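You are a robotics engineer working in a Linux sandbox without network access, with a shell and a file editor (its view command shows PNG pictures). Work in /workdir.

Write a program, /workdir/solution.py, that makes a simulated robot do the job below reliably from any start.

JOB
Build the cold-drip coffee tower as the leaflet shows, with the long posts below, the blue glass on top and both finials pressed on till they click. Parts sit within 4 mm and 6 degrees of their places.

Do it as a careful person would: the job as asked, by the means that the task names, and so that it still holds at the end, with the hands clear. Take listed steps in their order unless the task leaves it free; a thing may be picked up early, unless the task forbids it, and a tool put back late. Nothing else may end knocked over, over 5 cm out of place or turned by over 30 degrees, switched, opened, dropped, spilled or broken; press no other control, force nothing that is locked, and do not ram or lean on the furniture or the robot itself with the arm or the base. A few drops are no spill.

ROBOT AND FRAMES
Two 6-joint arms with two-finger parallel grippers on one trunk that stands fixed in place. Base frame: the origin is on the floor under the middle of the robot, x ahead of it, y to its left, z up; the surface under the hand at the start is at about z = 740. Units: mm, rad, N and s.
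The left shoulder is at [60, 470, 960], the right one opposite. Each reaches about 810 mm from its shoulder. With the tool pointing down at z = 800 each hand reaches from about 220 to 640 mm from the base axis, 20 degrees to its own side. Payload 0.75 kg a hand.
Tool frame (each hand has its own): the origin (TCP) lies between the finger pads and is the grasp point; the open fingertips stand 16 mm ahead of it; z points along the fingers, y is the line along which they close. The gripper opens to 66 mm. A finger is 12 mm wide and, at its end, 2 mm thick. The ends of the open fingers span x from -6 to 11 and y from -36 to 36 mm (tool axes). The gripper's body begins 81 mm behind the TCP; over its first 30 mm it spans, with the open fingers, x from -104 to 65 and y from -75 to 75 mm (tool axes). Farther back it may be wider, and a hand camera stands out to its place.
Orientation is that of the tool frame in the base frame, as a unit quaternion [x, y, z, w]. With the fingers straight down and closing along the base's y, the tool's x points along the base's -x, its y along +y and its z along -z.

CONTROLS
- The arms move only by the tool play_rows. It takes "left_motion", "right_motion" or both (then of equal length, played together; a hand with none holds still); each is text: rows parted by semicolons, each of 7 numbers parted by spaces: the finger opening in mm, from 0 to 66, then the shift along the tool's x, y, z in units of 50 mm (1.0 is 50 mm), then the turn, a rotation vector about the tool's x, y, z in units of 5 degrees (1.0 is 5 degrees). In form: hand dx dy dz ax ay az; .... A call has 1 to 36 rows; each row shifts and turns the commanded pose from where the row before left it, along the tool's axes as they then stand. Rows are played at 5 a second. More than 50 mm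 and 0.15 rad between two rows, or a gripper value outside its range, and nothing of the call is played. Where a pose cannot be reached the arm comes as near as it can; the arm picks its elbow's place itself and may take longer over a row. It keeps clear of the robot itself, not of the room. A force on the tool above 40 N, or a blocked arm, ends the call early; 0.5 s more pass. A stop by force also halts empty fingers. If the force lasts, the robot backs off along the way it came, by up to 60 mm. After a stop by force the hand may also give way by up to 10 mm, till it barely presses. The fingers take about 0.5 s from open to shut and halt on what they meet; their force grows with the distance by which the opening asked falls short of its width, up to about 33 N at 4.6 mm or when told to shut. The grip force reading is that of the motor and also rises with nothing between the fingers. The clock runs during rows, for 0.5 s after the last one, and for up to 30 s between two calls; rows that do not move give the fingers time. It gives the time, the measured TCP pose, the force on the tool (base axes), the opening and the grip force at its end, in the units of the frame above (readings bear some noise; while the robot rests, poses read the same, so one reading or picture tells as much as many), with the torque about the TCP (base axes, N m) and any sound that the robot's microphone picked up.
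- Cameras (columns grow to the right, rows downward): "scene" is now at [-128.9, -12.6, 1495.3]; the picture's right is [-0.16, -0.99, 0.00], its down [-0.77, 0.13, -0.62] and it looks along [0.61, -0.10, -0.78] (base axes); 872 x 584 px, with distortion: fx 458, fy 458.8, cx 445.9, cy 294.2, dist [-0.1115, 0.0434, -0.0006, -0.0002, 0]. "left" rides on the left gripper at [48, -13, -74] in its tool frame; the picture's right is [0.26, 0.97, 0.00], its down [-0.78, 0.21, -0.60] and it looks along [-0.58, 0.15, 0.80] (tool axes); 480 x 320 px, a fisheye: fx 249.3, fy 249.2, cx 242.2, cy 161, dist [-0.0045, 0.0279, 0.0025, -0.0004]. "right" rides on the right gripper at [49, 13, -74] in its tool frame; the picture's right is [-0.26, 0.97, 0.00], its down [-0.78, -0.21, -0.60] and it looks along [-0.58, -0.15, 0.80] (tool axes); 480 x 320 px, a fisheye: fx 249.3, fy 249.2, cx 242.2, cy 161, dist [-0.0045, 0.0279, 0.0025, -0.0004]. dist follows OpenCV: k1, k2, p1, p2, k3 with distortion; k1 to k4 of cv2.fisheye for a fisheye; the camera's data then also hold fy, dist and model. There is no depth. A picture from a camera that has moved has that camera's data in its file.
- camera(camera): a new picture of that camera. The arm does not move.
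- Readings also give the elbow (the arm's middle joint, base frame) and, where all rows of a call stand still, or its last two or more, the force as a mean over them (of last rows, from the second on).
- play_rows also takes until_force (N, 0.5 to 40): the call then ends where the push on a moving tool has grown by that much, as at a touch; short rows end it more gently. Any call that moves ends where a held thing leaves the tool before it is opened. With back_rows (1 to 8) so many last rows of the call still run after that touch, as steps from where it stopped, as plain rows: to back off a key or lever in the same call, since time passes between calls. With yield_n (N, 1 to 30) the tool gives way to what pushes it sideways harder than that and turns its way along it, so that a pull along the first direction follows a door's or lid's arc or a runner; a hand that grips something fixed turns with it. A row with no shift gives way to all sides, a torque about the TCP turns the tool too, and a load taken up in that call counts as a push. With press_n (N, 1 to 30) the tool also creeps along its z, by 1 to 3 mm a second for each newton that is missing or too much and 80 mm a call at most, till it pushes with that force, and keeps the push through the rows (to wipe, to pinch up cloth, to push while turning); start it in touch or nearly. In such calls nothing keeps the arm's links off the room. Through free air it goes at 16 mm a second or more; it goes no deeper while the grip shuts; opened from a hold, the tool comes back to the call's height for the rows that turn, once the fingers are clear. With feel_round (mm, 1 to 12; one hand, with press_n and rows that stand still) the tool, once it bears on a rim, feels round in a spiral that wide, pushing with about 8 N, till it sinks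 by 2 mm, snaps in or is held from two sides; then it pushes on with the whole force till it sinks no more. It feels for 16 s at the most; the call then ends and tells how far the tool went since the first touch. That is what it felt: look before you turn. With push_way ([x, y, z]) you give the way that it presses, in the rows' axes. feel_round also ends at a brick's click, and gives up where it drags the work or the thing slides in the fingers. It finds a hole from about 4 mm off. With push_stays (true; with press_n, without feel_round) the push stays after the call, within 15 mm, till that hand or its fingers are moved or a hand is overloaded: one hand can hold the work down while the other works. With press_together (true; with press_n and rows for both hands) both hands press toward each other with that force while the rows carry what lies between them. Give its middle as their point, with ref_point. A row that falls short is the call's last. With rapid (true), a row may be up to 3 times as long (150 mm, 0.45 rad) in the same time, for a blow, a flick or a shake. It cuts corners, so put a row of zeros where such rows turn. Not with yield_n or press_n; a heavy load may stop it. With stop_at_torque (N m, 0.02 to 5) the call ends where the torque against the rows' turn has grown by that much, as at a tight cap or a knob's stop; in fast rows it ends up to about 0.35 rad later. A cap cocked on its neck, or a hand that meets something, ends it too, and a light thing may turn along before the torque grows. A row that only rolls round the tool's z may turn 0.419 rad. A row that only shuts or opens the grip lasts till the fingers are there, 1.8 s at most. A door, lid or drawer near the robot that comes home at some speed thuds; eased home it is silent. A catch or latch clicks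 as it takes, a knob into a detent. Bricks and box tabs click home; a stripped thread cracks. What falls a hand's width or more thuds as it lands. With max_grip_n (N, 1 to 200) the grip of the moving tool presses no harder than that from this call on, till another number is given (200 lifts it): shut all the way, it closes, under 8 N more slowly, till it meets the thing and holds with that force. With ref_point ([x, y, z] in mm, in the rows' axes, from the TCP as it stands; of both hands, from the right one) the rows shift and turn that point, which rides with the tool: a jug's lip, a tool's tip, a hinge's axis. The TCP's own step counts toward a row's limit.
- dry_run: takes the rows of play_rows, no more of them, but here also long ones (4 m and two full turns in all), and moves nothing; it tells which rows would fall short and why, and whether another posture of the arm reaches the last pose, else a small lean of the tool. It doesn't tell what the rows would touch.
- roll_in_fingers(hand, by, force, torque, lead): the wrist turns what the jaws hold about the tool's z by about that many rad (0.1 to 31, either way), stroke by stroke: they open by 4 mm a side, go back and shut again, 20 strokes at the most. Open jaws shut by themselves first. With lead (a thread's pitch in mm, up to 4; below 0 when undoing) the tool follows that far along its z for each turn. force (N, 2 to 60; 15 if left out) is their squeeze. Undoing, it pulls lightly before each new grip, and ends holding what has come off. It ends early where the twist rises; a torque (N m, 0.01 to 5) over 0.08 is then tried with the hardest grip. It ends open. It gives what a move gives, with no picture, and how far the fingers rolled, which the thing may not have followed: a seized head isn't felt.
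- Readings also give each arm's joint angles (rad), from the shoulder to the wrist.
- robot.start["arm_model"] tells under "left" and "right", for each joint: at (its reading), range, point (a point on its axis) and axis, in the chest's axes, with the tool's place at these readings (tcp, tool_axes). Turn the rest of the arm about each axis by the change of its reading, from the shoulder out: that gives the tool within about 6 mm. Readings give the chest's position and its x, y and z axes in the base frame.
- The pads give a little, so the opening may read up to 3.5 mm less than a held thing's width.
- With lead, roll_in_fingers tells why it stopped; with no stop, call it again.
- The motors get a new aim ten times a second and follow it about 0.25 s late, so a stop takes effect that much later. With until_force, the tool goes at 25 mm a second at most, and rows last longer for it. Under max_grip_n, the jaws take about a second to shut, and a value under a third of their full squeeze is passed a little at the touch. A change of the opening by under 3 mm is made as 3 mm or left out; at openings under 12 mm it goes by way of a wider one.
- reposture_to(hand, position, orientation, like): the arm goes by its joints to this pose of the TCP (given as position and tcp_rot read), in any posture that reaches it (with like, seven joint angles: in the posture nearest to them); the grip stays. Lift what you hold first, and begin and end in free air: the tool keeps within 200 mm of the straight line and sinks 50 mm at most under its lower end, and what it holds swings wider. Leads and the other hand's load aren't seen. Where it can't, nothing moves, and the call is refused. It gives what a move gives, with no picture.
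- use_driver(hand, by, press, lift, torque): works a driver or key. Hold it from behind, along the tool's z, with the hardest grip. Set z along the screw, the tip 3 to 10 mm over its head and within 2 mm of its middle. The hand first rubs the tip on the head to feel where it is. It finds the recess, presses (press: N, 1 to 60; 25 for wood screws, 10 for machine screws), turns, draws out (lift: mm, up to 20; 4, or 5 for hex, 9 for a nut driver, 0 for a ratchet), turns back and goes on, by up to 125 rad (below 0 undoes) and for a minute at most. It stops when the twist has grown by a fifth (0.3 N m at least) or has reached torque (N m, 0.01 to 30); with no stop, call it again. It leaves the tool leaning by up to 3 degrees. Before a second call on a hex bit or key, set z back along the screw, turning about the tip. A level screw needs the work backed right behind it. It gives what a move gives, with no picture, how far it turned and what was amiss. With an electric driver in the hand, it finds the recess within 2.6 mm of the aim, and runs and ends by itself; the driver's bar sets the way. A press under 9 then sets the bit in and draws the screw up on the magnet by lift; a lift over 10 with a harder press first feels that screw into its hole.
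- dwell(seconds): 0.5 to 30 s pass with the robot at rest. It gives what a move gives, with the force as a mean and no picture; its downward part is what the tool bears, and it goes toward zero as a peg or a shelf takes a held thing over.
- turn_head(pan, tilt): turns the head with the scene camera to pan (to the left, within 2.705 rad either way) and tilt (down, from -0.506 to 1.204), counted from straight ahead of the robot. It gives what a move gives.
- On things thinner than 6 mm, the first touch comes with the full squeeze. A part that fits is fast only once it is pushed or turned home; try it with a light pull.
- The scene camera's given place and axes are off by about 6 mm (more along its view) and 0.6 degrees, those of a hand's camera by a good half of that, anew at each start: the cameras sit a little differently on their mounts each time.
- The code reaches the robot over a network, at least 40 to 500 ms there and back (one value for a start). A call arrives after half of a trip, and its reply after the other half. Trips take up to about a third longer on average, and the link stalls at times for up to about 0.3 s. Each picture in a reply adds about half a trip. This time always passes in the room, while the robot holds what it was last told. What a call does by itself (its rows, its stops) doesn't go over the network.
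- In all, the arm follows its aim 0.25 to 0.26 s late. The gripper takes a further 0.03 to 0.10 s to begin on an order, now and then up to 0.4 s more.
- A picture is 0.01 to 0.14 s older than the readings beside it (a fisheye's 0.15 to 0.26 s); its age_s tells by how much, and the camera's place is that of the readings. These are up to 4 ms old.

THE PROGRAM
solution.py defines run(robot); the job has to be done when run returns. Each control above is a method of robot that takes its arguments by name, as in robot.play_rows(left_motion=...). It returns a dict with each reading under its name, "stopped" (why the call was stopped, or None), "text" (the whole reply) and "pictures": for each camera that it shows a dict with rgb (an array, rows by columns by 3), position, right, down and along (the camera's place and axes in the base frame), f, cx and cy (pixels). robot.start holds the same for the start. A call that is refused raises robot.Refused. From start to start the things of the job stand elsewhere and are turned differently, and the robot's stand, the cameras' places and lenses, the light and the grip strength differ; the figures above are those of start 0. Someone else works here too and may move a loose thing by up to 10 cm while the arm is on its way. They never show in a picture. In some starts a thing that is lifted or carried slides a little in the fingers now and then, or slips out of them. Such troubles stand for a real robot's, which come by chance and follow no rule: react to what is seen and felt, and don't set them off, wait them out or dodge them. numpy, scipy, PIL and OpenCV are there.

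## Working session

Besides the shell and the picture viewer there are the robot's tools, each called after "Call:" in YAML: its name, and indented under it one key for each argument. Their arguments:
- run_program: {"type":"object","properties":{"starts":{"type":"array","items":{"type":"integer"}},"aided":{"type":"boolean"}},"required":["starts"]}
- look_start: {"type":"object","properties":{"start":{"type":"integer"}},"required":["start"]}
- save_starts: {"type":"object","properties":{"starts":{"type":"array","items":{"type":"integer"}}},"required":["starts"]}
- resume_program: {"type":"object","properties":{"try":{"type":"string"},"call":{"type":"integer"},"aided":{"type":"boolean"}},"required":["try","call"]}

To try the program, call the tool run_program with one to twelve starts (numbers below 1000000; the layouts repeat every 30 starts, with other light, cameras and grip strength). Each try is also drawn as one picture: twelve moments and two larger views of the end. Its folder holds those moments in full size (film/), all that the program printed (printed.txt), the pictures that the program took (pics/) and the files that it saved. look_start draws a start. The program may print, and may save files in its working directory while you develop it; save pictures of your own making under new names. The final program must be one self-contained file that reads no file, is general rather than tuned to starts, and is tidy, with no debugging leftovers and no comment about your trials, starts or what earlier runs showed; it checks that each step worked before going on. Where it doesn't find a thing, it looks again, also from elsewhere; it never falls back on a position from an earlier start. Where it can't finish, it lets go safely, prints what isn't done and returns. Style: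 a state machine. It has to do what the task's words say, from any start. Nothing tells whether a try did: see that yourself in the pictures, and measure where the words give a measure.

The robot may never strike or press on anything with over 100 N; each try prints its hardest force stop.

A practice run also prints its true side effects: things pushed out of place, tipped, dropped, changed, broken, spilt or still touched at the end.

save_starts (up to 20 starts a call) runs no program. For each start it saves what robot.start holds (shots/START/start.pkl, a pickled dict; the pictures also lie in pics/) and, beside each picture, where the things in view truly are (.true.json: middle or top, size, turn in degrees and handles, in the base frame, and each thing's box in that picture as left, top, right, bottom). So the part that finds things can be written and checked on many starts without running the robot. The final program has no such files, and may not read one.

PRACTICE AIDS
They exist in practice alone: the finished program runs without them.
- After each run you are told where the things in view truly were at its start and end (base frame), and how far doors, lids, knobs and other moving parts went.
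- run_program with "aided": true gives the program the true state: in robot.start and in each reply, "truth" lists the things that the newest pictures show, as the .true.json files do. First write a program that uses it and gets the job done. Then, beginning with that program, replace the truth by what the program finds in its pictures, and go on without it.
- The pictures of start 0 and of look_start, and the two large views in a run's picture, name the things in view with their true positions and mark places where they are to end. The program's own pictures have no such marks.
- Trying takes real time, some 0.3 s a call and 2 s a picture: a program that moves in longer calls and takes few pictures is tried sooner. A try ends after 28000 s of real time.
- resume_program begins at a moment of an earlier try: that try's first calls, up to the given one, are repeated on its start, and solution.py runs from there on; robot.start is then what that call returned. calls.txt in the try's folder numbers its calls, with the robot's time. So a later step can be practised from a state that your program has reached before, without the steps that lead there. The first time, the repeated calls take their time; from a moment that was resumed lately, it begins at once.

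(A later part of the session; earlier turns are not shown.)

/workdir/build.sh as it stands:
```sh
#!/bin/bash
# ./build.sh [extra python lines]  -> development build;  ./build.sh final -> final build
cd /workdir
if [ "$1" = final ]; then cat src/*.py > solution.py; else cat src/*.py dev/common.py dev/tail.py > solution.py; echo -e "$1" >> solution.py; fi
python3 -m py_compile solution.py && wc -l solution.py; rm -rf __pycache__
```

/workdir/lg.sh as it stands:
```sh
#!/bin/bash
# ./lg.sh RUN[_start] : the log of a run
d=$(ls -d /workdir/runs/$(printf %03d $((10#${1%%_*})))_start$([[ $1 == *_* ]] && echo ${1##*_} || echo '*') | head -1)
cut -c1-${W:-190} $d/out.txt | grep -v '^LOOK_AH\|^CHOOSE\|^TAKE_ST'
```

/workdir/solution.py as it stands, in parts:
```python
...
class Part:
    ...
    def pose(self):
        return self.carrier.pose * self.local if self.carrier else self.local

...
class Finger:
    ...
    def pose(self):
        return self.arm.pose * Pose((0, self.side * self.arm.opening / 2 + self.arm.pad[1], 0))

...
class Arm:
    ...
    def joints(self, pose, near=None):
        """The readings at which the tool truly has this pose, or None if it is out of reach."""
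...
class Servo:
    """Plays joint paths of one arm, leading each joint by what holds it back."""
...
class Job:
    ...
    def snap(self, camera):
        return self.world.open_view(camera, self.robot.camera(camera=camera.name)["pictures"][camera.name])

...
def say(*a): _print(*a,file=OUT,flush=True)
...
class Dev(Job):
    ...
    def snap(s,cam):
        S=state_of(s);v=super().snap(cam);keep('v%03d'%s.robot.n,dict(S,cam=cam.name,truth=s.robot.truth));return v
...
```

```bash
cd /workdir; cat src/50_plan.py; cat dev/common.py dev/tail.py
```

```text
# ---------------------------------------------------------------- planning

RELAY = 5.0          # what an extra stop on the table counts for, in units of strain
APPROACH = 55.0      # how far from a part the hand first stops to look
HOVER = 22.0         # how far above the first possible touch a carried part first stops
TOPPLED = 0.7        # the lean from which a part counts as lying
SIGHT = unit(np.array([-0.40, -0.08, 0.91]))      # where the right hand's camera sees past the open fingers


Stance = namedtuple("Stance", "cost spin postures")
Outlook = namedtuple("Outlook", "gone added")             # parts that will have left, and points that will be taken
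Plan = namedtuple("Plan", "cost part arm hold stop")      # stop: a resting place on the way, or None


class Style:
    """How a kind of part is handled.

    height and width tell where the pads take it, opening how wide they come, play how far to the side
    it may be off as it enters its seat, and lift how far it has to rise to be free of a peg or a seat.
    """

    def __init__(self, height, width, opening, play, pitch=20, slant=0, mass=0.03, lift=42):
        self.height, self.width, self.opening, self.play, self.lift = height, width, opening, play, lift
        self.pitch, self.slant, self.mass = pitch * DEGREE, slant * DEGREE, mass


STYLES = {
    "carafe": Style(38, 60, WIDE, 2.2, pitch=30, slant=50, mass=0.12),
    "long post": Style(84, 19, 36, 1.9, pitch=30),
    "short post": Style(54, 19, 36, 1.9, pitch=30),
    "bridge": Style(12.5, 28, 44, 1.8, pitch=15),
    "amber glass": Style(46, 55, WIDE, 2.2, pitch=30, slant=50, mass=0.12),
    "blue glass": Style(60, 58, WIDE, 2.2, pitch=30, slant=50, mass=0.12),
    "filter": Style(62, 13, 32, 2.5, lift=70),
    "finial": Style(18, 21, 40, 1.6),
    "lid": Style(26, 17, 36, 1.9),
}


class Hold:
    """A way to hold a part: the tool's pose in the part's frame, and how much it is to be avoided."""

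    def __init__(self, style, point, yaw, pitch, width=None, cost=0.0, shy=0.0):
        axes = heading(yaw, pitch)
        self.tool = Pose(np.asarray(point) - axes @ (PAD + shy * UP), axes)
        self.width = width or style.width
        self.opening = min(WIDE, style.opening - style.width + self.width)
        self.cost = cost + ((pitch - style.pitch) / 0.55) ** 2
        self.back = -axes.T @ heading(yaw, max(pitch, style.slant))[:, 2]

    def beside(self, tool, back=0.0, rise=0.0):
        """The tool's pose drawn back along its way of approach, and raised."""
        return tool.shifted(back * tool.R @ self.back + rise * UP)


def holds_of(kind):
    style = STYLES[kind]
    if kind != "bridge":
        return [Hold(style, (0, 0, style.height), 0, pitch) for pitch in np.r_[0:50:10, 45:86:5] * DEGREE]
    holds = []
    for pitch in np.arange(0, 46, 15) * DEGREE:
        for flip in (0, np.pi):
            holds.append(Hold(style, (50, 0, style.height), flip, pitch))
            for angle in np.array([50, 90, 130]) * DEGREE:
                point = 29.7 * np.cos(angle), 29.7 * np.sin(angle), style.height
                holds.append(Hold(style, point, angle + flip + np.pi / 2, pitch, 11.8, 1.5 + 3 * pitch))
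    return holds


def side_holds_of(kind):
    """Holds for a part that lies on its side; a thin one is taken with the very tips of the fingers."""
    style = STYLES[kind]
    return [Hold(style, (0, 0, style.height), 0, pitch, shy=max(0, 12.5 - style.width / 2))
            for pitch in np.arange(40, 91, 5) * DEGREE]


HOLDS = {kind: holds_of(kind) for kind in STYLES}
SIDE_HOLDS = {kind: side_holds_of(kind) for kind in STYLES}


def spins_of(kind):
    """The turns about its own axis that leave a part looking the same."""
    return [Pose(R=about_z(a)) for a in np.arange(0, 360, 180 if kind == "bridge" else 12) * DEGREE]


def lift_of(part):
    """How far a part is raised straight up when it is taken."""
    return 25.0 if part.carrier is None else STYLES[part.kind].lift


def strain(q):
    """How awkward a posture is: wrist rolled far, elbow nearly straight or wrist nearly straight."""
    return ((q[3] / 1.1) ** 2 + (q[5] / 1.7) ** 2 + (max(0, 1.0 - q[2]) / 0.3) ** 2
            + (max(0, 0.45 - abs(q[4])) / 0.2) ** 2 + 0.5 * (q[4] < 0) + (max(0, q[1] - 1.1) / 0.07) ** 2)


def span(a, b):
    """Roughly how many millimetres the hand travels between two postures."""
    return np.linalg.norm((np.asarray(b) - a) * (600, 600, 450, 200, 220, 100), axis=-1)


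def grow_way(start, goal, free, random):
    """Grows a tree of free steps from either end until they meet; gives the way without its detours, or None."""
    trees = [[(start, None)], [(goal, None)]]
    for attempt in range(700):
        target = start + random.random() * (goal - start) + random.normal(size=6) * (0.3, 0.35, 0.35, 0.3, 0.3, 0.3)
        target, tips = np.clip(target - (0, 0.25, 0, 0, 0, 0), *LIMITS), []
        for tree, steps in zip(trees[::1 - 2 * (attempt % 2)], (2, 99)):
            node = tree[span(target, [q for q, _ in tree]).argmin()]
            for _ in range(steps):
                far = span(node[0], target)
                q = node[0] + (target - node[0]) * min(1, 45 / max(far, 1))
                if far < 1 or not free(node[0], q):
                    break
                node = q, node
                tree.append(node)
            tips.append(node)
            target = node[0]
        if span(tips[0][0], tips[1][0]) < 1:
            halves = [[], []]
            for half, node in zip(halves, tips[::1 - 2 * (attempt % 2)]):
                while node:
                    half.append(node[0])
                    node = node[1]
            rest, way = halves[0][::-1][1:] + halves[1][1:], [start]
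            while rest:
                index = next((i for i in range(len(rest) - 1, 0, -1) if free(way[-1], rest[i])), 0)
                way, rest = way + [rest[index]], rest[index + 1:]
            return way
    return None


class Room:
    """The free space around one arm as things stand."""

    def __init__(self, world, arm, touched=None, other=None, outlook=None):
        """touched: a part that the fingers may touch; other: balls of the other arm, if not where it is now."""
        self.arm = arm
        outlook = outlook or Outlook([], np.zeros((0, 3)))
        skins = {part: part.pose.out(part.shape.skin) for part in world.parts
                 if part.known and part is not arm.held and part not in outlook.gone}
        fixed = [world.backdrop, outlook.added]
        self.things = cKDTree(np.vstack(fixed + list(skins.values())))
        self.untouched = cKDTree(np.vstack(fixed + [skin for part, skin in skins.items() if part is not touched]))
        partner = world.other(arm)
        self.other = partner.balls(partner.q, partner.opening) if other is None else other
        self.floor = world.floor
        self.load = np.zeros((0, 3))
        if arm.held:
            skin = arm.held.shape.skin
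            self.load = arm.held.local.out(skin[::1 + len(skin) // 60])

    def clearance(self, q, opening, loaded=False):
        """By how much the nearest piece of the arm, and of its load if asked, is farther from harm than it must be."""
        balls = self.arm.balls(q, opening)
        links, hand = len(LINK_RADII), len(LINK_RADII) + len(HAND_BALLS)
        if loaded and len(self.load):
            balls = np.vstack([balls, np.c_[self.arm.tool(q).out(self.load), np.full(len(self.load), 3)]])
        centres, radii = balls[:, :3], balls[:, 3]
        x, y, z = centres.T
        gaps = np.r_[self.things.query(centres[:hand], distance_upper_bound=130)[0] - 8,
                     self.untouched.query(centres[hand:], distance_upper_bound=100)[0] - 2]
        ground = np.where(y > 570, TABLE + 180, np.where(y < -670, TABLE + 100, self.floor))
        gaps[3:] = np.minimum(gaps, z - ground - 6 * (np.arange(len(z)) < hand))[3:]
        gaps = np.minimum(gaps, np.hypot(np.maximum(x - DECK_FRONT, 0), np.maximum(z - DECK_TOP, 0)) - 10)
        column = np.hypot(np.hypot(x - 60, np.abs(y) - 470), np.maximum(z - 950, 0)) - 85
        gaps[links:] = np.minimum(gaps, column)[links:]
        for others, first in ((self.other, 0), (balls[:3], links)):
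            apart = np.linalg.norm(centres[first:, None] - others[:, :3], axis=2) - others[:, 3]
            gaps[first:] = np.minimum(gaps[first:], apart.min(1, initial=999) - 15)
        return float((gaps - radii).min())

    def raised(self, q, rise):
        """The posture with the hand higher, and drawn in as far as the reach demands."""
        pose = self.arm.tool(q)
        inward = unit((self.arm.shoulder - pose.p) * (1, 1, 0))
        for draw in (0, 0.3, 0.6, 1):
            result = self.arm.joints(pose.shifted(rise * (UP + draw * inward)), q)
            if result is not None and result[2] > min(q[2], 0.7):
                return result
        return q

    def route(self, goal, opening, random):
        """Postures by which to reach the goal, or None; near either end the margin may be as small as it is there."""
        start = self.arm.q
        ends = [(q, self.clearance(q, opening, True)) for q in (start, goal)]

        def free(a, b):
            for t in sorted(np.linspace(0, 1, 2 + int(span(a, b) / (8 + margin)))[1:], key=lambda t: abs(t - 0.6)):
                q = a + t * (b - a)
                if self.clearance(q, opening, True) < min(margin, *(gap - 2 + 0.15 * span(q, end) for end, gap in ends)):
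                    return False
            return True

        for margin in (20, 12, 6):
            for first, last in sorted(product((0, 50, 110, 190), repeat=2), key=sum):
                way = [start, self.raised(start, first), self.raised(goal, last), goal]
                if all(free(a, b) for a, b in zip(way, way[1:])):
                    return way[1:]
            way = grow_way(start, goal, free, random)
            if way:
                return way[1:]
        return None

    def stance(self, pose, kind, hold, tool, offsets):
        """The best turn of a part about its axis for the tool to be at it, and at each (back, rise) from there.

        tool is the tool's pose in the part's frame. Returns a Stance, or None.
        """
        options = []
        for spin in spins_of(kind):
            q = self.arm.joints(pose * spin * tool)
            if q is not None and abs(q[3]) < 1.45 and (pose.lean < TOPPLED or abs((pose * spin * tool).R[2, 1]) < 0.12):
                options.append((strain(q), spin, q))
        best = None
        for cost, spin, q in sorted(options, key=lambda option: option[0]):
            if best and cost > best.cost:
                break
            postures = [q] + [self.arm.joints(hold.beside(pose * spin * tool, *offset), q) for offset in offsets]
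            if any(p is None or p[4] * q[4] < 0 or abs(p[4]) < 0.15 or abs(p[3]) > 1.55 for p in postures):
                continue
            gaps = [self.clearance(p, hold.opening) for p in postures]
            cost = max(map(strain, postures)) + (max(0, 20 - min(gaps[1:])) / 14) ** 2
            if min(gaps) > -0.5 and (not best or cost < best.cost):
                best = Stance(cost, spin, postures)
        return best


class Planner:
    """Chooses arms, holds, resting places and viewpoints."""

    def __init__(self, world):
        self.world = world

    def room(self, arm, part, outlook=None):
        """The room of an arm that handles a part, supposing that the other arm makes way."""
        return Room(self.world, arm, part, np.zeros((0, 4)), outlook)

    def taking(self, room, part, hold):
        return room.stance(part.pose, part.kind, hold, hold.tool, ((APPROACH, 0), (25, 0), (0, lift_of(part))))

    def setting(self, room, part, hold, place, entry, tool=None):
        return room.stance(place, part.kind, hold, tool or hold.tool, ((0, entry + HOVER), (25, 0), (APPROACH, 0)))

    def costs(self, part, holds, stance_of, outlook):
        """For each arm and hold that has a stance its cost, the cheapest first."""
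        rooms = [self.room(arm, part, outlook) for arm in self.world.arms]
        found = [((room.arm, hold), stance.cost + hold.cost / 2) for room in rooms for hold in holds[part.kind]
                 if (stance := stance_of(room, hold))]
        return dict(sorted(found, key=lambda entry: entry[1]))

    def takings(self, part, outlook=None):
        holds = SIDE_HOLDS if part.kind != "bridge" and part.pose.lean > TOPPLED else HOLDS
        return self.costs(part, holds, lambda room, hold: self.taking(room, part, hold), outlook)

    def settings(self, part, seat, entry, outlook=None):
        return self.costs(part, HOLDS, lambda room, hold: self.setting(room, part, hold, seat, entry), outlook)

    def transfer(self, part, takings, settings):
        """The cheapest way to bring a part to a seat, or None.

        Where no hold suits both ends, the part is first set down on the table, to be taken anew.
        """
        plans = [Plan(takings[key] + settings[key], part, *key, None) for key in takings if key in settings]
        if min((plan.cost for plan in plans), default=99) > RELAY + min(settings.values(), default=0):
            plans.append(self.shunt(part, takings, settings))
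        return min(filter(None, plans), key=lambda plan: plan.cost, default=None)

    def shunt(self, part, takings, settings, outlook=None, shun=None):
        """The best way to set a part down where it can then be taken for its seat, or None."""
        if not takings or not settings:
            return None
        plans = []
        rooms = [{arm: self.room(arm, part, when) for arm in self.world.arms} for when in (None, outlook)]
        for spot in self.resting_places(part, next(iter(takings))[0], next(iter(settings))[0], shun):
            ends = []
            for table, room in zip((takings, settings), rooms):
                options = ((table[arm, hold] + hold.cost / 2 + found.cost, arm, hold) for arm, hold in table
                           if (found := self.setting(room[arm], part, hold, spot, 0)))
                ends.append(min(islice(options, 3), key=lambda end: end[0], default=None))
            if all(ends):
                plans.append(Plan(RELAY + 0.5 * ends[0][0] + ends[1][0], part, *ends[0][1:], spot))
        return min(plans, key=lambda plan: plan.cost, default=None)

    def way_down(self, part, arm, hold):
        """The best resting place for a part as it is held, or None."""
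        room = self.room(arm, part)
        options = [(stance.cost, spot) for spot in self.resting_places(part, arm, arm)
                   if (stance := self.setting(room, part, hold, spot, 0, part.local.inverse()))]
        return min(options, key=lambda option: option[0], default=(0, None))[1]

    def unblock(self, part, loose):
        """The best way to move aside a neighbour that keeps the hands from a part, or None."""
        plans, now = [], min(self.takings(part).values(), default=99)
        for other in loose:
            if other is not part and other.kind in STYLES and length((other.pose.p - part.pose.p)[:2]) < 200:
                later = min(self.takings(part, Outlook([other], np.zeros((0, 3)))).values(), default=99)
                takings = self.takings(other) if later < now - 2 * RELAY else {}
                plan = self.shunt(other, takings, takings, shun=part)
                if plan:
                    plans.append(plan._replace(cost=plan.cost + later))
        return min(plans, key=lambda plan: plan.cost, default=None)

    def resting_places(self, part, giver, taker, shun=None):
        """A few free places on the table that suit both arms, well away from a part that is to be shunned."""
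        world = self.world
        others = cKDTree(np.vstack([world.backdrop] + [other.pose.out(other.shape.skin) for other in world.parts
                                                       if other.known and other is not part])[:, :2])
        footprint = part.shape.skin[:: 1 + len(part.shape.skin) // 40] * (1, 1, 0)
        places = []
        for yaw in np.arange(0, 180, 45 if part.kind == "bridge" else 180) * DEGREE:
            points = world.bare_table[:, None] + footprint @ about_z(yaw).T
            gaps = others.query(points[..., :2])[0].min(1)
            overhang = cKDTree(world.bare_table).query(points)[0].max(1)
            costs = (np.maximum(0, 85 - gaps) / 25) ** 2 + 99 * ((gaps < 28) | (overhang > 25))
            if shun:
                costs += 99 * (np.linalg.norm(world.bare_table - shun.pose.p, axis=1) < 200)
            for arm in (giver, taker):
                costs += ((np.linalg.norm((world.bare_table - arm.shoulder)[:, :2], axis=1) - 500) / 120) ** 2
            for _ in range(2 if part.kind == "bridge" else 5):
                best = costs.argmin()
                if costs[best] < 99:
                    places.append(Pose(world.bare_table[best], about_z(yaw)))
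                costs[np.linalg.norm(world.bare_table - world.bare_table[best], axis=1) < 60] = 99
        return places

    def viewpoints(self, room, points, distance, pitch, across=None, margin=20):
        """Postures from which the arm's camera sees the points, the best first; across is another line of sight."""
        arm, middle, options = room.arm, np.mean(points, 0), []
        for swing in np.arange(-75, 76, 15) * DEGREE:
            for lean in np.arange(-20, 61, 10) * DEGREE:
                axes = heading(arm.bearing(middle) + swing, lean)
                sight = axes @ (SIGHT * (1, arm.side, 1))
                for far in distance * np.array([1, 1.25, 1.55, 2, 2.6]):
                    q = arm.joints(Pose(middle - far * sight - axes @ arm.camera.mount.p, axes))
                    if q is not None and abs(q[3]) < 1.45:
                        cost = 0.4 * strain(q) + ((lean - pitch) / 0.35) ** 2 + 3 * (far / distance - 1)
                        if across is not None:
                            cost += 4 * (unit(sight[:2]) @ unit(across[:2])) ** 2
                        options.append((cost, q, middle - far * sight))
        found = []
        things = [(part.shape, part.pose) for part in self.world.parts if part.known and not part.carrier in self.world.arms]
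        for cost, q, eye in sorted(options, key=lambda option: option[0]):
            if len(found) >= 5 and cost > min(c for c, _ in found) or len(found) > 40:
                break
            if room.clearance(q, WIDE) > margin:
                far = np.linalg.norm(points - eye, axis=1)
                hidden = screened(eye, points, room.other) | (cast_all(things, eye, unit(points - eye))[0] < far - 25)
                found.append((cost + 10 * hidden.mean(), q))
        return [q for _, q in sorted(found, key=lambda option: option[0])]
np.set_printoptions(precision=2,suppress=True,linewidth=200)
NAMES={'iron tower base':'base','long post':'long post','short post':'short post','wooden bridge':'bridge','small carafe':'carafe','amber brewing glass':'amber glass','stemmed filter':'filter','blue water glass':'blue glass','wooden lid':'lid','brass finial':'finial','peg board':'board'}
def overlay(w,view,cam,sc=2,text=''):
    o=w.outlines(view,cam,w.bodies());res,q=o.search(view,2) if len(o.owner) else ([],[])
    im=cv2.resize(np.clip(255*(view.rgb[...,::-1]/255)**.8,0,255).astype(np.uint8),None,fx=sc,fy=sc,interpolation=cv2.INTER_CUBIC)
    for i,p in enumerate(o.pixels):
        c=(0,255,0) if abs(res[i])<1.1 and q[i]>.2 else (0,0,255)
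        cv2.circle(im,tuple(np.rint(((p+.5)*sc-.5)*4).astype(int)),3,c,-1,cv2.LINE_AA,2)
    if cam.name!='scene': im=im[::-1,::-1].copy()
    cv2.putText(im,text,(3,14),0,.5,(255,0,255),1)
    return im
def fmt(sh): return ' '.join('%s:%d'%(b.kind[:5].replace(' ',''),v*100) for b,v in sh.items())

# ======== development only
import pickle,time,os,traceback
np.set_printoptions(precision=1,suppress=True,linewidth=200)
OUT=open('out.txt','w')
def say(*a): _print(*a,file=OUT,flush=True)
_print=print
def print(*a): _print(*a);say('##',*a)
class Proxy:
    def __init__(s,robot):
        s.robot=robot;s.start=robot.start;s.Refused=robot.Refused;s.n=0;s.truth=None;s.clock=0;s.last=None
    def __getattr__(s,name):
        def call(**k):
            r=getattr(s.robot,name)(**k);s.n+=1
            if r.get('truth') is not None: s.truth=r['truth']
            s.clock=r.get('clock',s.clock)
            if name!='camera': s.last=r
            ex={a:v for a,v in r.items() if not a.startswith(('left_','right_','chest','head','text','truth','pictures','clock','stops so','taken')) and 'allow' not in a and v is not None}
            if ex: say('   extra',s.n,ex)
            return r
        return call
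def state_of(j):
    w=j.world;B=w.parts+w.arms;ix=lambda b:None if b is None else B.index(b);pr=lambda p:None if p is None else (p.p,p.R)
    return dict(mean=w.belief.mean.copy(),cov=w.belief.cov.copy(),parts=[(pr(p.anchor),ix(p.carrier)) for p in w.parts],
        arms=[(a.q,a.opening,ix(a.held),a.calibrated,pr(a.camera.mount),a.camera.white) for a in w.arms],told=[(pr(a.camera.told),a.camera.count) for a in w.arms],head=(pr(w.head.given),w.head.white),doubted=[p.doubted for p in w.parts],clicked=[ix(p) for p in j.tower.clicked],more=(j.setbacks,j.tries,j.last_seen,[v.heard for v in j.servos.values()]),
        built=[ix(p) for p in j.tower.built],servos=[(pr(v.aim),v.grip,v.way,(v.lag.belief.mean.copy(),v.lag.belief.cov.copy())) for v in j.servos.values()],
        job=(ix(j.part),ix(j.arm),j.hold and (HOLDS[j.part.kind]+SIDE_HOLDS[j.part.kind]).index(j.hold),pr(j.stop),pr(j.spin),j.side))
def restore(j,S):
    w=j.world;B=w.parts+w.arms;ob=lambda i:None if i is None else B[i];po=lambda p:None if p is None else Pose(*p)
    w.belief.mean,w.belief.cov=S['mean'].copy(),S['cov'].copy()
    for p,(a,c) in zip(w.parts,S['parts']): p.anchor,p.carrier=po(a),ob(c)
    for a,(q,o,h,c,m,wh) in zip(w.arms,S['arms']): a.q,a.opening,a.held,a.calibrated,a.camera.mount,a.camera.white=q,o,ob(h),c,po(m),wh
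    w.head.given,w.head.white=po(S['head'][0]),S['head'][1];j.tower.built=[ob(i) for i in S['built']]
    for v,(a,g,way,lead) in zip(j.servos.values(),S['servos']): v.aim,v.grip,v.way,(v.lag.belief.mean,v.lag.belief.cov)=po(a),g,way,lead
    p,a,h,st,sp,j.side=S['job'];j.part,j.arm,j.stop,j.spin=ob(p),ob(a),po(st),po(sp);j.hold=None if h is None else (HOLDS[j.part.kind]+SIDE_HOLDS[j.part.kind])[h]
    for v in j.servos.values(): b=v.lag.belief;b.mean,b.cov=b.mean[:20].copy(),b.cov[:20,:20].copy()
    for a,(t,c) in zip(w.arms,S.get('told',[])): a.camera.told,a.camera.count=po(t),c
    for p,d in zip(w.parts,S.get('doubted',[])): p.doubted=d
    j.tower.clicked={ob(i) for i in S.get('clicked',[])}
    if 'more' in S:
        j.setbacks,j.tries,j.last_seen,H=S['more']
        for v,h in zip(j.servos.values(),H): v.heard=h
    if 'backdrop' in S: w.backdrop,w.bare_table=S['backdrop'],S['bare']
def keep(name,obj):
    os.makedirs('dump',exist_ok=True);pickle.dump(obj,open('dump/'+name+'.pkl','wb'))
STATES='survey take_stock comb look_ahead choose approach grasp carry set_down align insert withdraw press release inspect recover regain finish give_up'.split()
_follow=Servo.follow
MOVES=[]
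_send=Servo.send
def send(s,poses,**k):
    q0=s.arm.q.copy();a0=s.aim
    try: _send(s,poses,**k)
    finally: MOVES.append(dict(n=s.robot.n,arm=s.arm.name,q0=q0,q=s.arm.q.copy(),aim0=(a0.p,a0.R),poses=[(p.p,p.R) for p in poses],way=s.way.copy(),held=s.arm.held and s.arm.held.kind,opt=k,F=s.robot.last.get(s.arm.name+'_wrist_force'),T=s.robot.last.get(s.arm.name+'_wrist_torque')))
Servo.send=send
def follow(s,postures,*a,**k):
    try: _follow(s,postures,*a,**k)
    finally:
        MOVES[-1]['goal']=postures[-1];want=s.arm.tool(postures[-1]);r=s.robot.last;h=s.arm.name
        say('   %d %.0fs mv %s to %s err %s dq %s F %s w %.1f g %.0f'%(s.robot.n,s.robot.clock,h[0].upper(),want.p.round(),s.arm.pose.p-want.p,((s.arm.q-postures[-1])*1e3).round().astype(int),np.round(r.get(h+'_wrist_force',0)).astype(int),s.arm.opening,s.arm.squeeze))
Servo.follow=follow
_seek=World.seek
def seek(w,part,view,cam,share,sig):
    p0=part.pose;r=_seek(w,part,view,cam,share,sig);t=p0.twist_to(part.pose)
    if r>share: say('      seek %s %d -> %d moved %s turned %.1f'%(part.kind,100*share,100*r,t[:3],np.degrees(length(t[3:]))))
    return r
World.seek=seek
_find=World.find
def find(w,part,view,cam,rests):
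    was=part.known and part.pose.p;r=_find(w,part,view,cam,rests)
    if w.bare_table is not None: say('      find',part.kind,len(rests),'was',was,'->',r and (part.pose.p,round(np.degrees(part.pose.lean))))
    return r
World.find=find
_push=Servo.push
def push(s,t,n):
    try: _push(s,t,n)
    finally: say('   %d push %d'%(s.robot.n,n),s.arm.pose.p-t.p,s.robot.last[s.arm.name+'_wrist_force'])
Servo.push=push
class Dev(Job):
    def __init__(s,robot):
        super().__init__(robot)
        for n in STATES+[n for n in MORE if hasattr(s,n)]:
            if hasattr(s,n): setattr(s,n,s.wrap(n,getattr(s,n)))
    def wrap(s,n,f):
        def g():
            if len(s.tower.built)>=STOP_AT and n=='take_stock': return None
            info=''
            if n=='approach': info='%s %s pitch %.0f w %.0f side %s stop %s at %s'%(s.part.kind,s.arm.name,np.degrees(np.arccos(-s.hold.tool.R[2,2])),s.hold.width,s.side,s.stop and s.stop.p,s.part.pose.p)
            say('%s [%d] call %d t %.0f real %.0f %s'%(n.upper(),len(s.tower.built),s.robot.n,s.robot.clock,time.time()-T0,info))
            keep('s%03d_%s'%(s.robot.n,n),dict(state_of(s),backdrop=s.world.backdrop,bare=s.world.bare_table))
            r=f()
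            if n=='survey':
                for a in s.world.arms: say('  ',a.name,'offsets',s.world.belief.mean[a.offsets]*1e3,'pad',a.pad)
                say('  ',[(p.kind[:5],p.pose.p[:2].round().tolist()) if p.known else p.kind for p in s.world.parts])
            if n=='inspect' and s.part.known: say('   seated',s.part.kind,s.part.local.p-s.tower_place.p,'lean %.1f'%np.degrees(s.part.local.lean))
            return r
        return g
    def let_go(s,*a,**k):
        s.tower_place=s.tower.place(s.side or 0);return super().let_go(*a,**k)
    def snap(s,cam):
        S=state_of(s);v=super().snap(cam);keep('v%03d'%s.robot.n,dict(S,cam=cam.name,truth=s.robot.truth));return v
    def look(s,cam,*a,**k):
        v,sh=super().look(cam,*a,**k);n=s.robot.n;p=s.part;t=''
        if p is not None and p.known:
            t='%s %d'%(p.kind[:5],100*sh.get(p,-.01))
            if p.carrier in s.world.arms and s.spin is not None and len(s.tower.built)<13:
                g=s.goal();M=p.motion()-s.world.base.motion();M=lever(-p.pose.p)@M;sg=np.sqrt(np.diag(M@s.world.belief.cov@M.T))
                t+=' off %s (%.1f) sig %s lean %.1f inhand %s'%(p.pose.p-g.p,offset_of(p,p.pose,g)[0],sg[:3],np.degrees(p.pose.lean),(p.local*s.hold.tool).p if p.kind=='bridge' else p.local.out((0,0,STYLES[p.kind].height))-s.arm.pad)
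            T=[u for u in s.robot.truth or [] if NAMES.get(u['name'])==p.kind]
            if T:
                c=p.pose.out(p.shape.middle);u=min(T,key=lambda u:length(u['centre']-c));t+=' | err %s tilt %s'%(c-u['centre'],u['tilt'])
        bad={b:x for b,x in sh.items() if x<.6}
        say('   %d look %s %s | mean %d of %d %s'%(n,cam.name[0].upper(),t,100*np.mean(list(sh.values()) or [0]),len(sh),fmt(bad)))
        if OVERLAYS: os.makedirs('ov',exist_ok=True);cv2.imwrite('ov/%03d.jpg'%n,overlay(s.world,v,cam,1 if cam.name=='scene' else 2,str(n)),[1,88])
        return v,sh
MORE=[];STOP_AT=99;OVERLAYS=True;RESUME=None;T0=time.time()
def run(robot):
    try:
        p=Proxy(robot)
        if RESUME:
            d,name=RESUME;p.start=pickle.load(open('/workdir/runs/%s/dump/start.pkl'%d,'rb'));j=Dev(p);p.n=int(name[1:4]);restore(j,pickle.load(open('/workdir/runs/%s/dump/%s.pkl'%(d,name),'rb')))
            j.survey=getattr(j,name[5:]);j.tower_place=j.tower.place(j.side or 0)
        else: j=Dev(p)
        keep('start',p.start);j.run()
    except Exception: say(traceback.format_exc());raise
    finally: keep('moves',MOVES)
    say('END real %.0f'%(time.time()-T0),os.getcwd(),os.path.exists('/workdir/src'))
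```

```bash
cd /workdir; for s in 0 3 5 8; do echo "=== $s"; ./lg.sh 21_$s | awk '/^APPROACH \[9\]/{f=1} /^APPROACH \[11\]/{f=0} f' | grep -v 'find ' | cut -c1-210 | grep -i 'push\|APPROACH\|extra\|^##\|PRESS\|seated' | head -50; done
```

```text
=== 0
APPROACH [9] call 289 t 498 real 912 finial right pitch 40 w 21 side 1 stop None at [ 296.7 -246.4  740. ]
PRESS [9] call 312 t 538 real 998 
   317 push 8 [ 0.3 -0.4  1.1] [-3.5, -4.8, 7.5]
   318 push 15 [1.5 0.3 0.9] [1.0, 0.7, 16.1]
   extra 319 {'heard': 'snap'}
   319 push 21 [ 1.4  0.2 -0.4] [2.9, 3.1, 20.3]
   320 push 0 [0.3 0.  0.5] [0.0, 0.4, -1.2]
   seated finial [ 0.5  0.4 -1.2] lean 0.2
APPROACH [10] call 324 t 555 real 1056 finial right pitch 20 w 21 side -1 stop None at [ 307.8 -369.8  740. ]
PRESS [10] call 348 t 594 real 1142 
   353 push 8 [-0.5 -0.9  0.3] [-4.4, -2.2, 7.8]
   extra 354 {'heard': 'snap'}
   354 push 15 [-0.2 -1.2 -1. ] [-4.6, -2.1, 13.2]
   355 push 0 [-0.2 -0.3 -0.2] [0.0, -0.6, -0.1]
   seated finial [ 0.8  0.4 -0.4] lean 0.6
=== 3
APPROACH [9] call 283 t 506 real 975 finial right pitch 30 w 21 side 1 stop None at [339.2  53.5 740. ]
PRESS [9] call 306 t 550 real 1065 
   311 push 8 [-0.2 -0.9  0.6] [-4.6, -4.9, 7.7]
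   312 push 15 [ 0.4 -0.8  0.2] [-2.4, -3.5, 13.8]
   extra 313 {'heard': 'snap'}
   313 push 21 [ 1.  -0.9 -0.8] [0.8, 1.7, 20.4]
   314 push 0 [ 0.4 -0.4  0.2] [0.1, 0.1, -1.1]
   seated finial [ 0.2 -0.1  0.2] lean 0.5
APPROACH [10] call 318 t 568 real 1120 finial right pitch 30 w 21 side -1 stop None at [ 627.2 -109.4  740. ]
PRESS [10] call 345 t 618 real 1236 
   350 push 8 [0.3 0.6 0.9] [0.4, -0.2, 11.4]
   351 push 15 [0.4 0.9 0.7] [2.3, 1.3, 16.3]
   352 push 21 [0.1 1.  0.6] [-1.0, -1.2, 19.1]
   353 push 26 [0.  1.3 0.6] [1.1, 0.8, 22.5]
   extra 354 {'heard': 'snap'}
   354 push 31 [-1.2  1.4 -0.9] [-1.2, -1.2, 24.6]
   355 push 0 [-0.9  0.4  0. ] [-0.5, -0.3, 1.6]
   seated finial [ 0.2 -0.1 -0.7] lean 0.6
=== 5
APPROACH [9] call 259 t 515 real 952 finial right pitch 40 w 21 side 1 stop None at [565.9  -9.5 740. ]
PRESS [9] call 283 t 566 real 1059 
   288 push 8 [0.8 0.3 1.5] [1.6, 2.4, 11.3]
   289 push 15 [0.2 0.5 1.1] [-2.2, -4.1, 14.8]
   290 push 21 [-0.1  1.2  1.2] [-0.7, -1.1, 18.9]
   291 push 26 [ -6.9  -0.2 -25. ] [1.4, 4.0, 10.0]
   292 push 31 [-10.6   0.8 -25.3] [-5.6, -5.4, 13.7]
   293 push 36 [-13.8   2.3 -25. ] [-6.0, -5.2, 16.7]
   294 push 41 [-16.4   4.  -25.3] [-7.0, -4.8, 20.0]
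   295 push 0 [  0.3  -0.4 -11.7] [3.3, 5.2, -2.3]
   extra 296 {'heard': 'thud'}
PRESS [9] call 297 t 594 real 1158 
## trouble: the finial is not home
APPROACH [9] call 334 t 686 real 1297 finial left pitch 20 w 21 side 1 stop None at [231.7  43.  740. ]
## trouble: the left arm cannot reach along its way
APPROACH [9] call 363 t 751 real 1438 finial left pitch 20 w 21 side 1 stop None at [439.4 171.9 740. ]
## trouble: the left arm cannot reach along its way
APPROACH [9] call 397 t 812 real 1574 finial left pitch 20 w 21 side 1 stop None at [550.  368.6 740. ]
   extra 420 {'heard': 'thud'}
PRESS [9] call 421 t 855 real 1651 
## trouble: the finial is not home
APPROACH [9] call 458 t 946 real 1788 finial left pitch 10 w 21 side None stop [550. 370. 740.] at [264.1 164.4 740. ]
## trouble: the finial is not where it was
APPROACH [9] call 497 t 1052 real 1936 finial left pitch 10 w 21 side None stop [550. 370. 740.] at [263.8 164.3 740. ]
## trouble: the finial is not where it was
APPROACH [9] call 536 t 1159 real 2083 finial left pitch 10 w 21 side None stop [550. 370. 740.] at [263.7 163.9 740. ]
## trouble: the finial is not where it was
APPROACH [9] call 540 t 1172 real 2103 finial right pitch 40 w 21 side 1 stop None at [263.8 182.1 740. ]
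## trouble: the finial is not seen in the fingers
## trouble: the finial is not seen in the fingers
## trouble: the finial is not seen in the fingers
## not done: finial, finial, blue glass, lid
=== 8
APPROACH [9] call 262 t 435 real 823 finial right pitch 30 w 21 side -1 stop None at [365.1 123.6 740. ]
PRESS [9] call 289 t 487 real 942 
   294 push 8 [ 1.1 -0.8  0.2] [1.6, 0.1, 10.2]
   295 push 15 [ 2.  -1.5 -1.3] [3.4, 2.8, 14.5]
   extra 296 {'heard': 'snap'}
   296 push 21 [ 2.6 -3.1 -1.1] [-3.2, -3.5, 16.8]
   297 push 0 [ 0.9 -0.8 -0.3] [-0.8, -0.9, -0.3]
   seated finial [ 0.4 -0.1  0.5] lean 0.5
APPROACH [10] call 301 t 504 real 996 finial right pitch 30 w 21 side 1 stop None at [ 199.9 -189.5  740. ]
PRESS [10] call 324 t 544 real 1092 
   329 push 8 [1.5 0.1 0.8] [1.5, 0.1, 10.3]
   330 push 15 [2.1 0.3 0.7] [0.9, 0.2, 14.6]
   extra 331 {'heard': 'snap'}
   331 push 21 [ 2.5  0.2 -0.5] [4.3, 3.7, 20.6]
   332 push 0 [-0.1 -0.9  0.2] [-1.6, -2.0, -1.6]
   seated finial [-0.  -0.5 -0.4] lean 0.5
```

```bash
cd /workdir; ./lg.sh 21_5 | awk '/^APPROACH \[9\]/{f=1} f' | grep -v 'find ' | cut -c1-230 | head -75
```

```text
APPROACH [9] call 259 t 515 real 952 finial right pitch 40 w 21 side 1 stop None at [565.9  -9.5 740. ]
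   260 527s mv R to [547. -42. 806.] err [0.5 1.4 4.2] dq [ 2 -6 -1 -5 -1  9] F [-6 -4  3] w 40.0 g 0
   261 look R finia 96 | err [-3.1  6.5  0. ] tilt 0 | mean 94 of 6 
   262 530s mv R to [557. -25. 783.] err [-0.9  1.2  0.3] dq [ 3 -1  0 -4 -2  5] F [-8 -6  3] w 40.0 g 0
   263 look R finia 95 | err [-3.1  6.5  0. ] tilt 0 | mean 98 of 5 
   264 533s mv R to [565. -11. 764.] err [-1.1  0.4  1.9] dq [  1  -7  10   8  -4 -10] F [-10  -7   2] w 40.0 g 0
   265 535s mv R to [565. -11. 764.] err [-0.4  0.7  1.5] dq [ 1 -4  4  6 -4 -7] F [-6 -5  2] w 40.0 g 0
GRASP [9] call 265 t 535 real 972 
   267 538s mv R to [565. -10. 791.] err [-1.2 -0.  -3.8] dq [ 0  8 -8  0 10 -1] F [11  8 -5] w 20.2 g 33
   268 look R finia 87 | err [-2.3  8.  -0.6] tilt 1 | mean 96 of 5 
CARRY [9] call 268 t 538 real 979 
   269 543s mv L to [ 404.  108. 1021.] err [-1.1 -1.2 -0.3] dq [  3   0   3  11  -4 -12] F [ 6 -5  0] w 65.5 g 0
   270 547s mv R to [ 444.   24. 1021.] err [-0.6  0.6 -0.8] dq [ 3  4 -8 -5 11  3] F [ 8 10  0] w 20.2 g 33
ALIGN [9] call 270 t 547 real 991 
   271 look R finia 90 off [-0.2  1.2 32.3] (1.3) sig [1.  0.9 0.6] lean 1.8 inhand [-0.3 -0.1  3.1] | err [-1.5  6.9  0.1] tilt 2 | mean 95 of 8 
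   272 look L finia 89 off [-1.6 -0.  33.3] (1.6) sig [0.4 0.4 0.3] lean 1.8 inhand [ 0.4 -0.   1.4] | err [-2.7  5.7  1.1] tilt 2 | mean 88 of 12 finge:31
   273 551s mv R to [ 444.   24. 1005.] err [-0.2  0.1 -1.2] dq [ 0  3 -3  2  6  0] F [ 5  7 -1] w 20.2 g 33
   274 look R finia 92 off [-0.2  0.  16.8] (0.2) sig [0.4 0.4 0.3] lean 1.0 inhand [ 0.3 -0.   1.5] | err [-2.4  5.6  0.6] tilt 4 | mean 91 of 7 
   275 look L finia 85 off [-0.3  0.  16.9] (0.3) sig [0.3 0.3 0.2] lean 0.8 inhand [ 0.3 -0.1  1.4] | err [-2.5  5.5  0.7] tilt 4 | mean 88 of 12 finge:26
INSERT [9] call 275 t 551 real 1004 
   276 556s mv R to [444.  24. 990.] err [ 0.4 -0.8 -1.6] dq [-1  1  2 -3  0  3] F [2 2 4] w 20.2 g 32
   277 look R finia 82 off [0.8 0.1 1.2] (0.9) sig [0.8 0.8 0.4] lean 1.0 inhand [ 0.1 -0.1  2. ] | err [-2.3  6.6  1. ] tilt 5 | mean 94 of 5 
   278 look L finia 54 off [ 0.5 -0.3  1.4] (0.5) sig [0.4 0.4 0.3] lean 0.7 inhand [ 0.3 -0.1  1.5] | err [-2.6  6.3  1.2] tilt 5 | mean 87 of 12 finia:54 finge:34
   279 560s mv R to [444.  24. 985.] err [-0.1 -0.9  3.6] dq [ 0 -8  3 -3 -1  2] F [6 8 0] w 20.2 g 33
   280 look R finia 76 off [ 0.5 -0.2  1.5] (0.6) sig [0.8 0.8 0.4] lean 0.8 inhand [ 0.  -0.1  2.1] | err [-2.6  6.3  0.3] tilt 6 | mean 93 of 5 
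   281 look L finia 44 off [ 0.3 -0.5  1.6] (0.6) sig [0.4 0.5 0.3] lean 0.9 inhand [ 0.2 -0.1  1.7] | err [-1.9  6.   0.4] tilt 6 | mean 87 of 12 finia:44 finge:38
      seek finial 44 -> 59 moved [0.8 0.2 0.4] turned 9.5
RELEASE [9] call 281 t 560 real 1046 
   283 566s mv R to [ 418.   -8. 1027.] err [ 0.  -0.7 -0.4] dq [-1 -1  3 -1 -1 -2] F [ 6  7 -1] w 40.2 g 0
PRESS [9] call 283 t 566 real 1059 
   284 look R finia 88 | err [-3.3  4.9  0.2] tilt 0 | mean 94 of 6 
   285 570s mv R to [ 442.   22. 1016.] err [ 0.   1.  -0.2] dq [ 2  3 -5 -4  2 -1] F [-6 -6 -2] w 0.0 g 23
   286 look R finia 84 | err [-3.4  4.9  0.2] tilt 0 | mean 96 of 5 
   287 574s mv R to [ 442.   22. 1003.] err [0.3 0.1 0.9] dq [ 0 -1  0 -3 -2  6] F [0 1 3] w 0.0 g 23
   288 push 8 [0.8 0.3 1.5] [1.6, 2.4, 11.3]
   289 push 15 [0.2 0.5 1.1] [-2.2, -4.1, 14.8]
   290 push 21 [-0.1  1.2  1.2] [-0.7, -1.1, 18.9]
   291 push 26 [ -6.9  -0.2 -25. ] [1.4, 4.0, 10.0]
   292 push 31 [-10.6   0.8 -25.3] [-5.6, -5.4, 13.7]
   293 push 36 [-13.8   2.3 -25. ] [-6.0, -5.2, 16.7]
   294 push 41 [-16.4   4.  -25.3] [-7.0, -4.8, 20.0]
   295 push 0 [  0.3  -0.4 -11.7] [3.3, 5.2, -2.3]
   extra 296 {'heard': 'thud'}
   296 593s mv R to [ 423.   -0. 1042.] err [1.3 1.4 0.2] dq [ -3   5  -8  13   0 -13] F [6 8 1] w 0.0 g 24
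PRESS [9] call 297 t 594 real 1158 
   298 look R finia 1 | err [ 27.6   7.9 203.2] tilt 87 | mean 60 of 6 bridg:3 finia:1
INSPECT [9] call 298 t 594 real 1160 
   299 look R finia 2 | err [ 27.6   7.9 203.2] tilt 87 | mean 60 of 6 bridg:3 finia:2
   300 look L finia 15 | err [ 27.5   7.8 203.2] tilt 87 | mean 80 of 11 bridg:25 finia:15
## trouble: the finial is not home
RECOVER [9] call 300 t 594 real 1166 
   302 look S finia 5 | err [ 27.5   7.8 203.2] tilt 87 | mean 75 of 16 short:55 bridg:18 finia:5
COMB [9] call 302 t 600 real 1171 
   303 607s mv L to [ 230.  520. 1020.] err [0.8 0.2 0.8] dq [-2  6 -6  2  4 -7] F [4 0 0] w 65.5 g 0
   304 612s mv R to [ 230. -520. 1020.] err [ 1.4  1.3 -0.5] dq [12  3  0 -3 -4 13] F [4 0 3] w 66.0 g 0
   305 look S finia 11 | err [ 27.5   7.7 203.2] tilt 87 | mean 77 of 17 short:52 bridg:29 finia:11
   306 618s mv L to [ 369.  102. 1109.] err [ 0.5 -0.5  0.1] dq [ 1  2 -3 -4 -1  4] F [-3  6 -3] w 65.5 g 0
   307 look L finia 7 | err [ 27.5   7.7 203.2] tilt 87 | mean 71 of 14 bridg:15 amber:45 finia:7
   308 625s mv R to [ 397.  -70. 1109.] err [-2.2  0.6 -1.9] dq [ 5 -3 10 -2 -3  4] F [-7 -7 -5] w 66.0 g 0
   309 look R finia 4 | err [ 27.5   7.7 203.2] tilt 87 | mean 70 of 10 bridg:20 bridg:52 finia:4
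   310 629s mv L to [369. 117. 891.] err [-0.9  0.5 -0.5] dq [ 0 -5 10  2 -9 -6] F [0 0 3] w 65.5 g 0
   311 look L finia -1 | err [ 27.5   7.7 203.2] tilt 87 | mean 88 of 11 lid:56
   312 636s mv R to [ 366. -172.  891.] err [2.3 1.7 0.3] dq [ -1   7 -11   1   2   1] F [ 5  4 -2] w 66.0 g 0
   313 look R finia -1 | err [ 27.5   7.7 203.2] tilt 87 | mean 91 of 12 
   314 641s mv L to [547. 140. 875.] err [-0.6  1.1  0.4] dq [ 1 -4  5 -8  0  7] F [-6  4  0] w 65.5 g 0
   315 look L finia -1 | err [ 27.5   7.7 203.2] tilt 87 | mean 94 of 5 
   316 646s mv L to [355. 277. 892.] err [ 0.  -1.  -0.9] dq [ 2  5 -3  2  1 -5] F [ 4 -3 -1] w 65.5 g 0
   317 look L finia -1 | err [ 27.5   7.7 203.2] tilt 87 | mean 98 of 5 
   318 650s mv L to [191. 134. 892.] err [-1.4 -0.3 -2. ] dq [ 3  4  2  1 -5  3] F [-2  4  1] w 65.5 g 0
   319 look L finia -1 | err [ 27.5   7.7 203.2] tilt 87 | mean 91 of 12 
   320 654s mv R to [ 525. -171.  875.] err [1.3 0.1 1.9] dq [ 0  0 -7 -2  5  1] F [-6 -4  1] w 66.0 g 0
   321 look R finia -1 | err [ 27.5   7.7 203.1] tilt 87 | mean 88 of 6 
   322 660s mv R to [ 188. -191.  891.] err [-1.  -1.3 -0.5] dq [ 1 -4  7  0 -3  4] F [1 1 4] w 66.0 g 0
   323 look R finia -1 | err [ 27.5   7.7 203.1] tilt 87 | mean 90 of 11 
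   324 666s mv L to [540. 264. 892.] err [0.6 0.7 0. ] dq [-1  0  1 -3 -3 -4] F [-7  3  0] w 65.5 g 0
```

```bash
cd /workdir; cat > dev/x_press.py <<'EOF'

RESUME=('021_start5','s283_press')
_push2=Servo.push
JOB=[]
def push2(s,t,n):
    _push2(s,t,n)
    j=JOB[0]
    for a in j.world.arms:
        v=j.snap(a.camera)
        say('   pic',s.robot.n,a.name,[(u['name'][:12],u['centre'],u['tilt']) for u in s.robot.truth if u['centre'][2]>900])
    say('   dq',(s.arm.q-s.arm.joints(t,s.arm.q))*1e3,'T',s.robot.last[s.arm.name+'_wrist_torque'],'w',s.arm.opening)
    if s.arm.pose.p[2]-t.p[2]<-5: raise SystemExit
Servo.push=push2
_init=Dev.__init__
def init(s,r): _init(s,r);JOB.append(s)
Dev.__init__=init
_run=run
def run(robot):
    try: _run(robot)
    except SystemExit: pass
STOP_AT=10
EOF
./build.sh ""; cat dev/x_press.py >> solution.py; tail -3 solution.py
```

```text
2218 solution.py
    try: _run(robot)
    except SystemExit: pass
STOP_AT=10
```

Call:
resume_program:
  try: "021_start5"
  call: 283
  aided: true

```text
start 5: the program ran to its end; ended at 589 s after 16 calls; force stops 0; side effects: tower bridge1 is still touched; tower finial1 is still touched; picture: runs/022_start5/film.png
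truly, at the start (base frame, mm): iron tower base middle [395.0, -21.0, 759.0], turned 38.0 degrees; long post middle [560.0, 210.0, 817.0], turned -73.0 degrees; short post middle [590.0, 115.0, 797.0], turned -73.0 degrees; wooden bridge middle [265.0, 199.0, 746.0], turned -77.0 degrees; long post middle [575.0, 162.0, 817.0], turned -73.0 degrees; short post middle [604.0, 67.0, 797.0], turned -73.0 degrees; wooden bridge middle [385.0, 245.0, 746.0], turned -99.0 degrees; small carafe middle [339.0, -453.0, 778.0], turned 122.0 degrees; amber brewing glass middle [409.0, -291.0, 769.0], turned -44.0 degrees; stemmed filter middle [299.0, -304.0, 774.0], turned 169.0 degrees; blue water glass middle [517.0, -177.0, 780.0], turned 174.0 degrees; wooden lid middle [236.0, -181.0, 755.0], turned -50.0 degrees; brass finial middle [235.0, 39.0, 752.0], turned 99.0 degrees; brass finial middle [569.0, -16.0, 752.0], turned 87.0 degrees; peg board middle [582.0, 139.0, 752.0], turned -73.0 degrees
truly, at the end (base frame, mm): iron tower base middle [395.0, -21.0, 759.0], turned 38.0 degrees; long post middle [343.0, -66.0, 828.0], turned -119.0 degrees; short post middle [454.0, 13.0, 924.0], turned -83.0 degrees; wooden bridge middle [399.0, -25.0, 871.0], turned -142.0 degrees; long post middle [451.0, 18.0, 828.0], turned -94.0 degrees; short post middle [346.0, -69.0, 924.0], turned -105.0 degrees; wooden bridge middle [402.0, -29.0, 956.0], turned -143.0 degrees; small carafe middle [396.0, -20.0, 798.0], turned 172.0 degrees; amber brewing glass middle [399.0, -25.0, 886.0], turned -18.0 degrees; stemmed filter middle [399.0, -24.0, 895.0], turned -177.0 degrees; blue water glass middle [517.0, -177.0, 780.0], turned 174.0 degrees; wooden lid middle [236.0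, -181.0, 755.0], turned -50.0 degrees; brass finial middle [235.0, 39.0, 752.0], turned 99.0 degrees; brass finial middle [456.0, 11.0, 975.0], turned 82.0 degrees; peg board middle [581.0, 139.0, 752.0], turned -73.0 degrees
```

```bash
cd /workdir; ./lg.sh 22_5 | cut -c1-330; ls runs/022_start5/pics | tail -32 | tr '\n' ' '
```

```text
PRESS [9] call 283 t 0 real 991 
   284 look R finia 87 | err [-3.3  4.9  0.2] tilt 0 | mean 94 of 6 
   285 570s mv R to [ 442.   22. 1016.] err [ 1.   0.  -0.1] dq [-1  3 -5 -1  3 -4] F [-6 -8 -2] w 0.0 g 24
   286 look R finia 88 | err [-3.5  4.8  0.2] tilt 0 | mean 97 of 5 
   287 574s mv R to [ 442.   22. 1003.] err [-0.2 -0.5  1.1] dq [-1 -2  0  3  3 -5] F [0 1 3] w 0.0 g 24
   288 push 8 [ 0.4 -0.1  1.5] [2.7, 2.2, 11.5]
   pic 289 left [('short post', [449.0, 21.0, 924.0], 0), ('short post', [342.0, -63.0, 924.0], 0), ('wooden bridg', [395.0, -20.0, 954.0], 0), ('brass finial', [449.0, 21.0, 974.0], 0)]
   pic 290 right [('short post', [449.0, 21.0, 924.0], 0), ('short post', [342.0, -63.0, 924.0], 0), ('wooden bridg', [395.0, -20.0, 954.0], 0), ('brass finial', [449.0, 21.0, 974.0], 0)]
   dq [-0.9 -2.4  3.2 -0.  -8.1 -2.5] T [-0.06, 0.1, -0.02] w 0.0
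   291 push 15 [ 0.6 -0.7  1.3] [-3.9, -5.2, 13.8]
   pic 292 left [('short post', [449.0, 21.0, 924.0], 0), ('short post', [342.0, -63.0, 924.0], 0), ('wooden bridg', [395.0, -20.0, 954.0], 0), ('brass finial', [449.0, 21.0, 974.0], 0)]
   pic 293 right [('short post', [449.0, 21.0, 924.0], 0), ('short post', [342.0, -63.0, 924.0], 0), ('wooden bridg', [395.0, -20.0, 954.0], 0), ('brass finial', [449.0, 21.0, 974.0], 0)]
   dq [-0.6 -0.8 -2.7 -3.   3.6  7.2] T [0.18, -0.11, -0.02] w 0.0
   294 push 21 [ 0.9 -0.4  1.4] [-4.5, -5.5, 17.0]
   pic 295 left [('short post', [449.0, 21.0, 924.0], 0), ('short post', [342.0, -63.0, 924.0], 0), ('wooden bridg', [395.0, -20.0, 954.0], 0), ('brass finial', [449.0, 21.0, 974.0], 0)]
   pic 296 right [('short post', [449.0, 21.0, 924.0], 0), ('short post', [342.0, -63.0, 924.0], 0), ('wooden bridg', [395.0, -20.0, 954.0], 0), ('brass finial', [449.0, 21.0, 974.0], 0)]
   dq [-0.9 -0.  -3.  -0.8  1.5  3.7] T [0.24, -0.09, 0.02] w 0.0
   297 push 26 [0.7 0.9 0.9] [1.0, 2.8, 23.1]
   pic 298 left [('short post', [449.0, 21.0, 924.0], 0), ('short post', [342.0, -63.0, 924.0], 0), ('wooden bridg', [396.0, -20.0, 954.0], 0), ('brass finial', [449.0, 21.0, 974.0], 2)]
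   pic 299 right [('short post', [455.0, 13.0, 924.0], 4), ('short post', [347.0, -70.0, 925.0], 4), ('wooden bridg', [403.0, -30.0, 956.0], 4), ('brass finial', [457.0, 11.0, 974.0], 0)]
   dq [ 4.1 22.9 21.5 10.7  6.  -7.3] T [0.15, -0.11, 0.0] w 0.0
328_right.json 328_right.png 330_right.json 330_right.png 334_left.json 334_left.png 335_right.json 335_right.png 337_left.json 337_left.png 338_right.json 338_right.png 340_left.json 340_left.png 341_right.json 341_right.png 343_left.json 343_left.png 344_right.json 344_right.png 
```

```bash
cd /workdir; cat > /tmp/m.py <<'EOF'
import cv2,numpy as np,sys
d='runs/022_start5/pics/'
rows=[]
for names,box in ((['334_left','337_left','340_left','343_left'],None),(['330_right','335_right','341_right','344_right'],None)):
    r=[]
    for n in names:
        im=cv2.imread(d+n+'.png')[::-1,::-1]
        r.append(im)
    rows.append(np.hstack(r))
cv2.imwrite('pics/a.png',np.vstack(rows))
EOF
python3 /tmp/m.py
```

```text
(no output)
```

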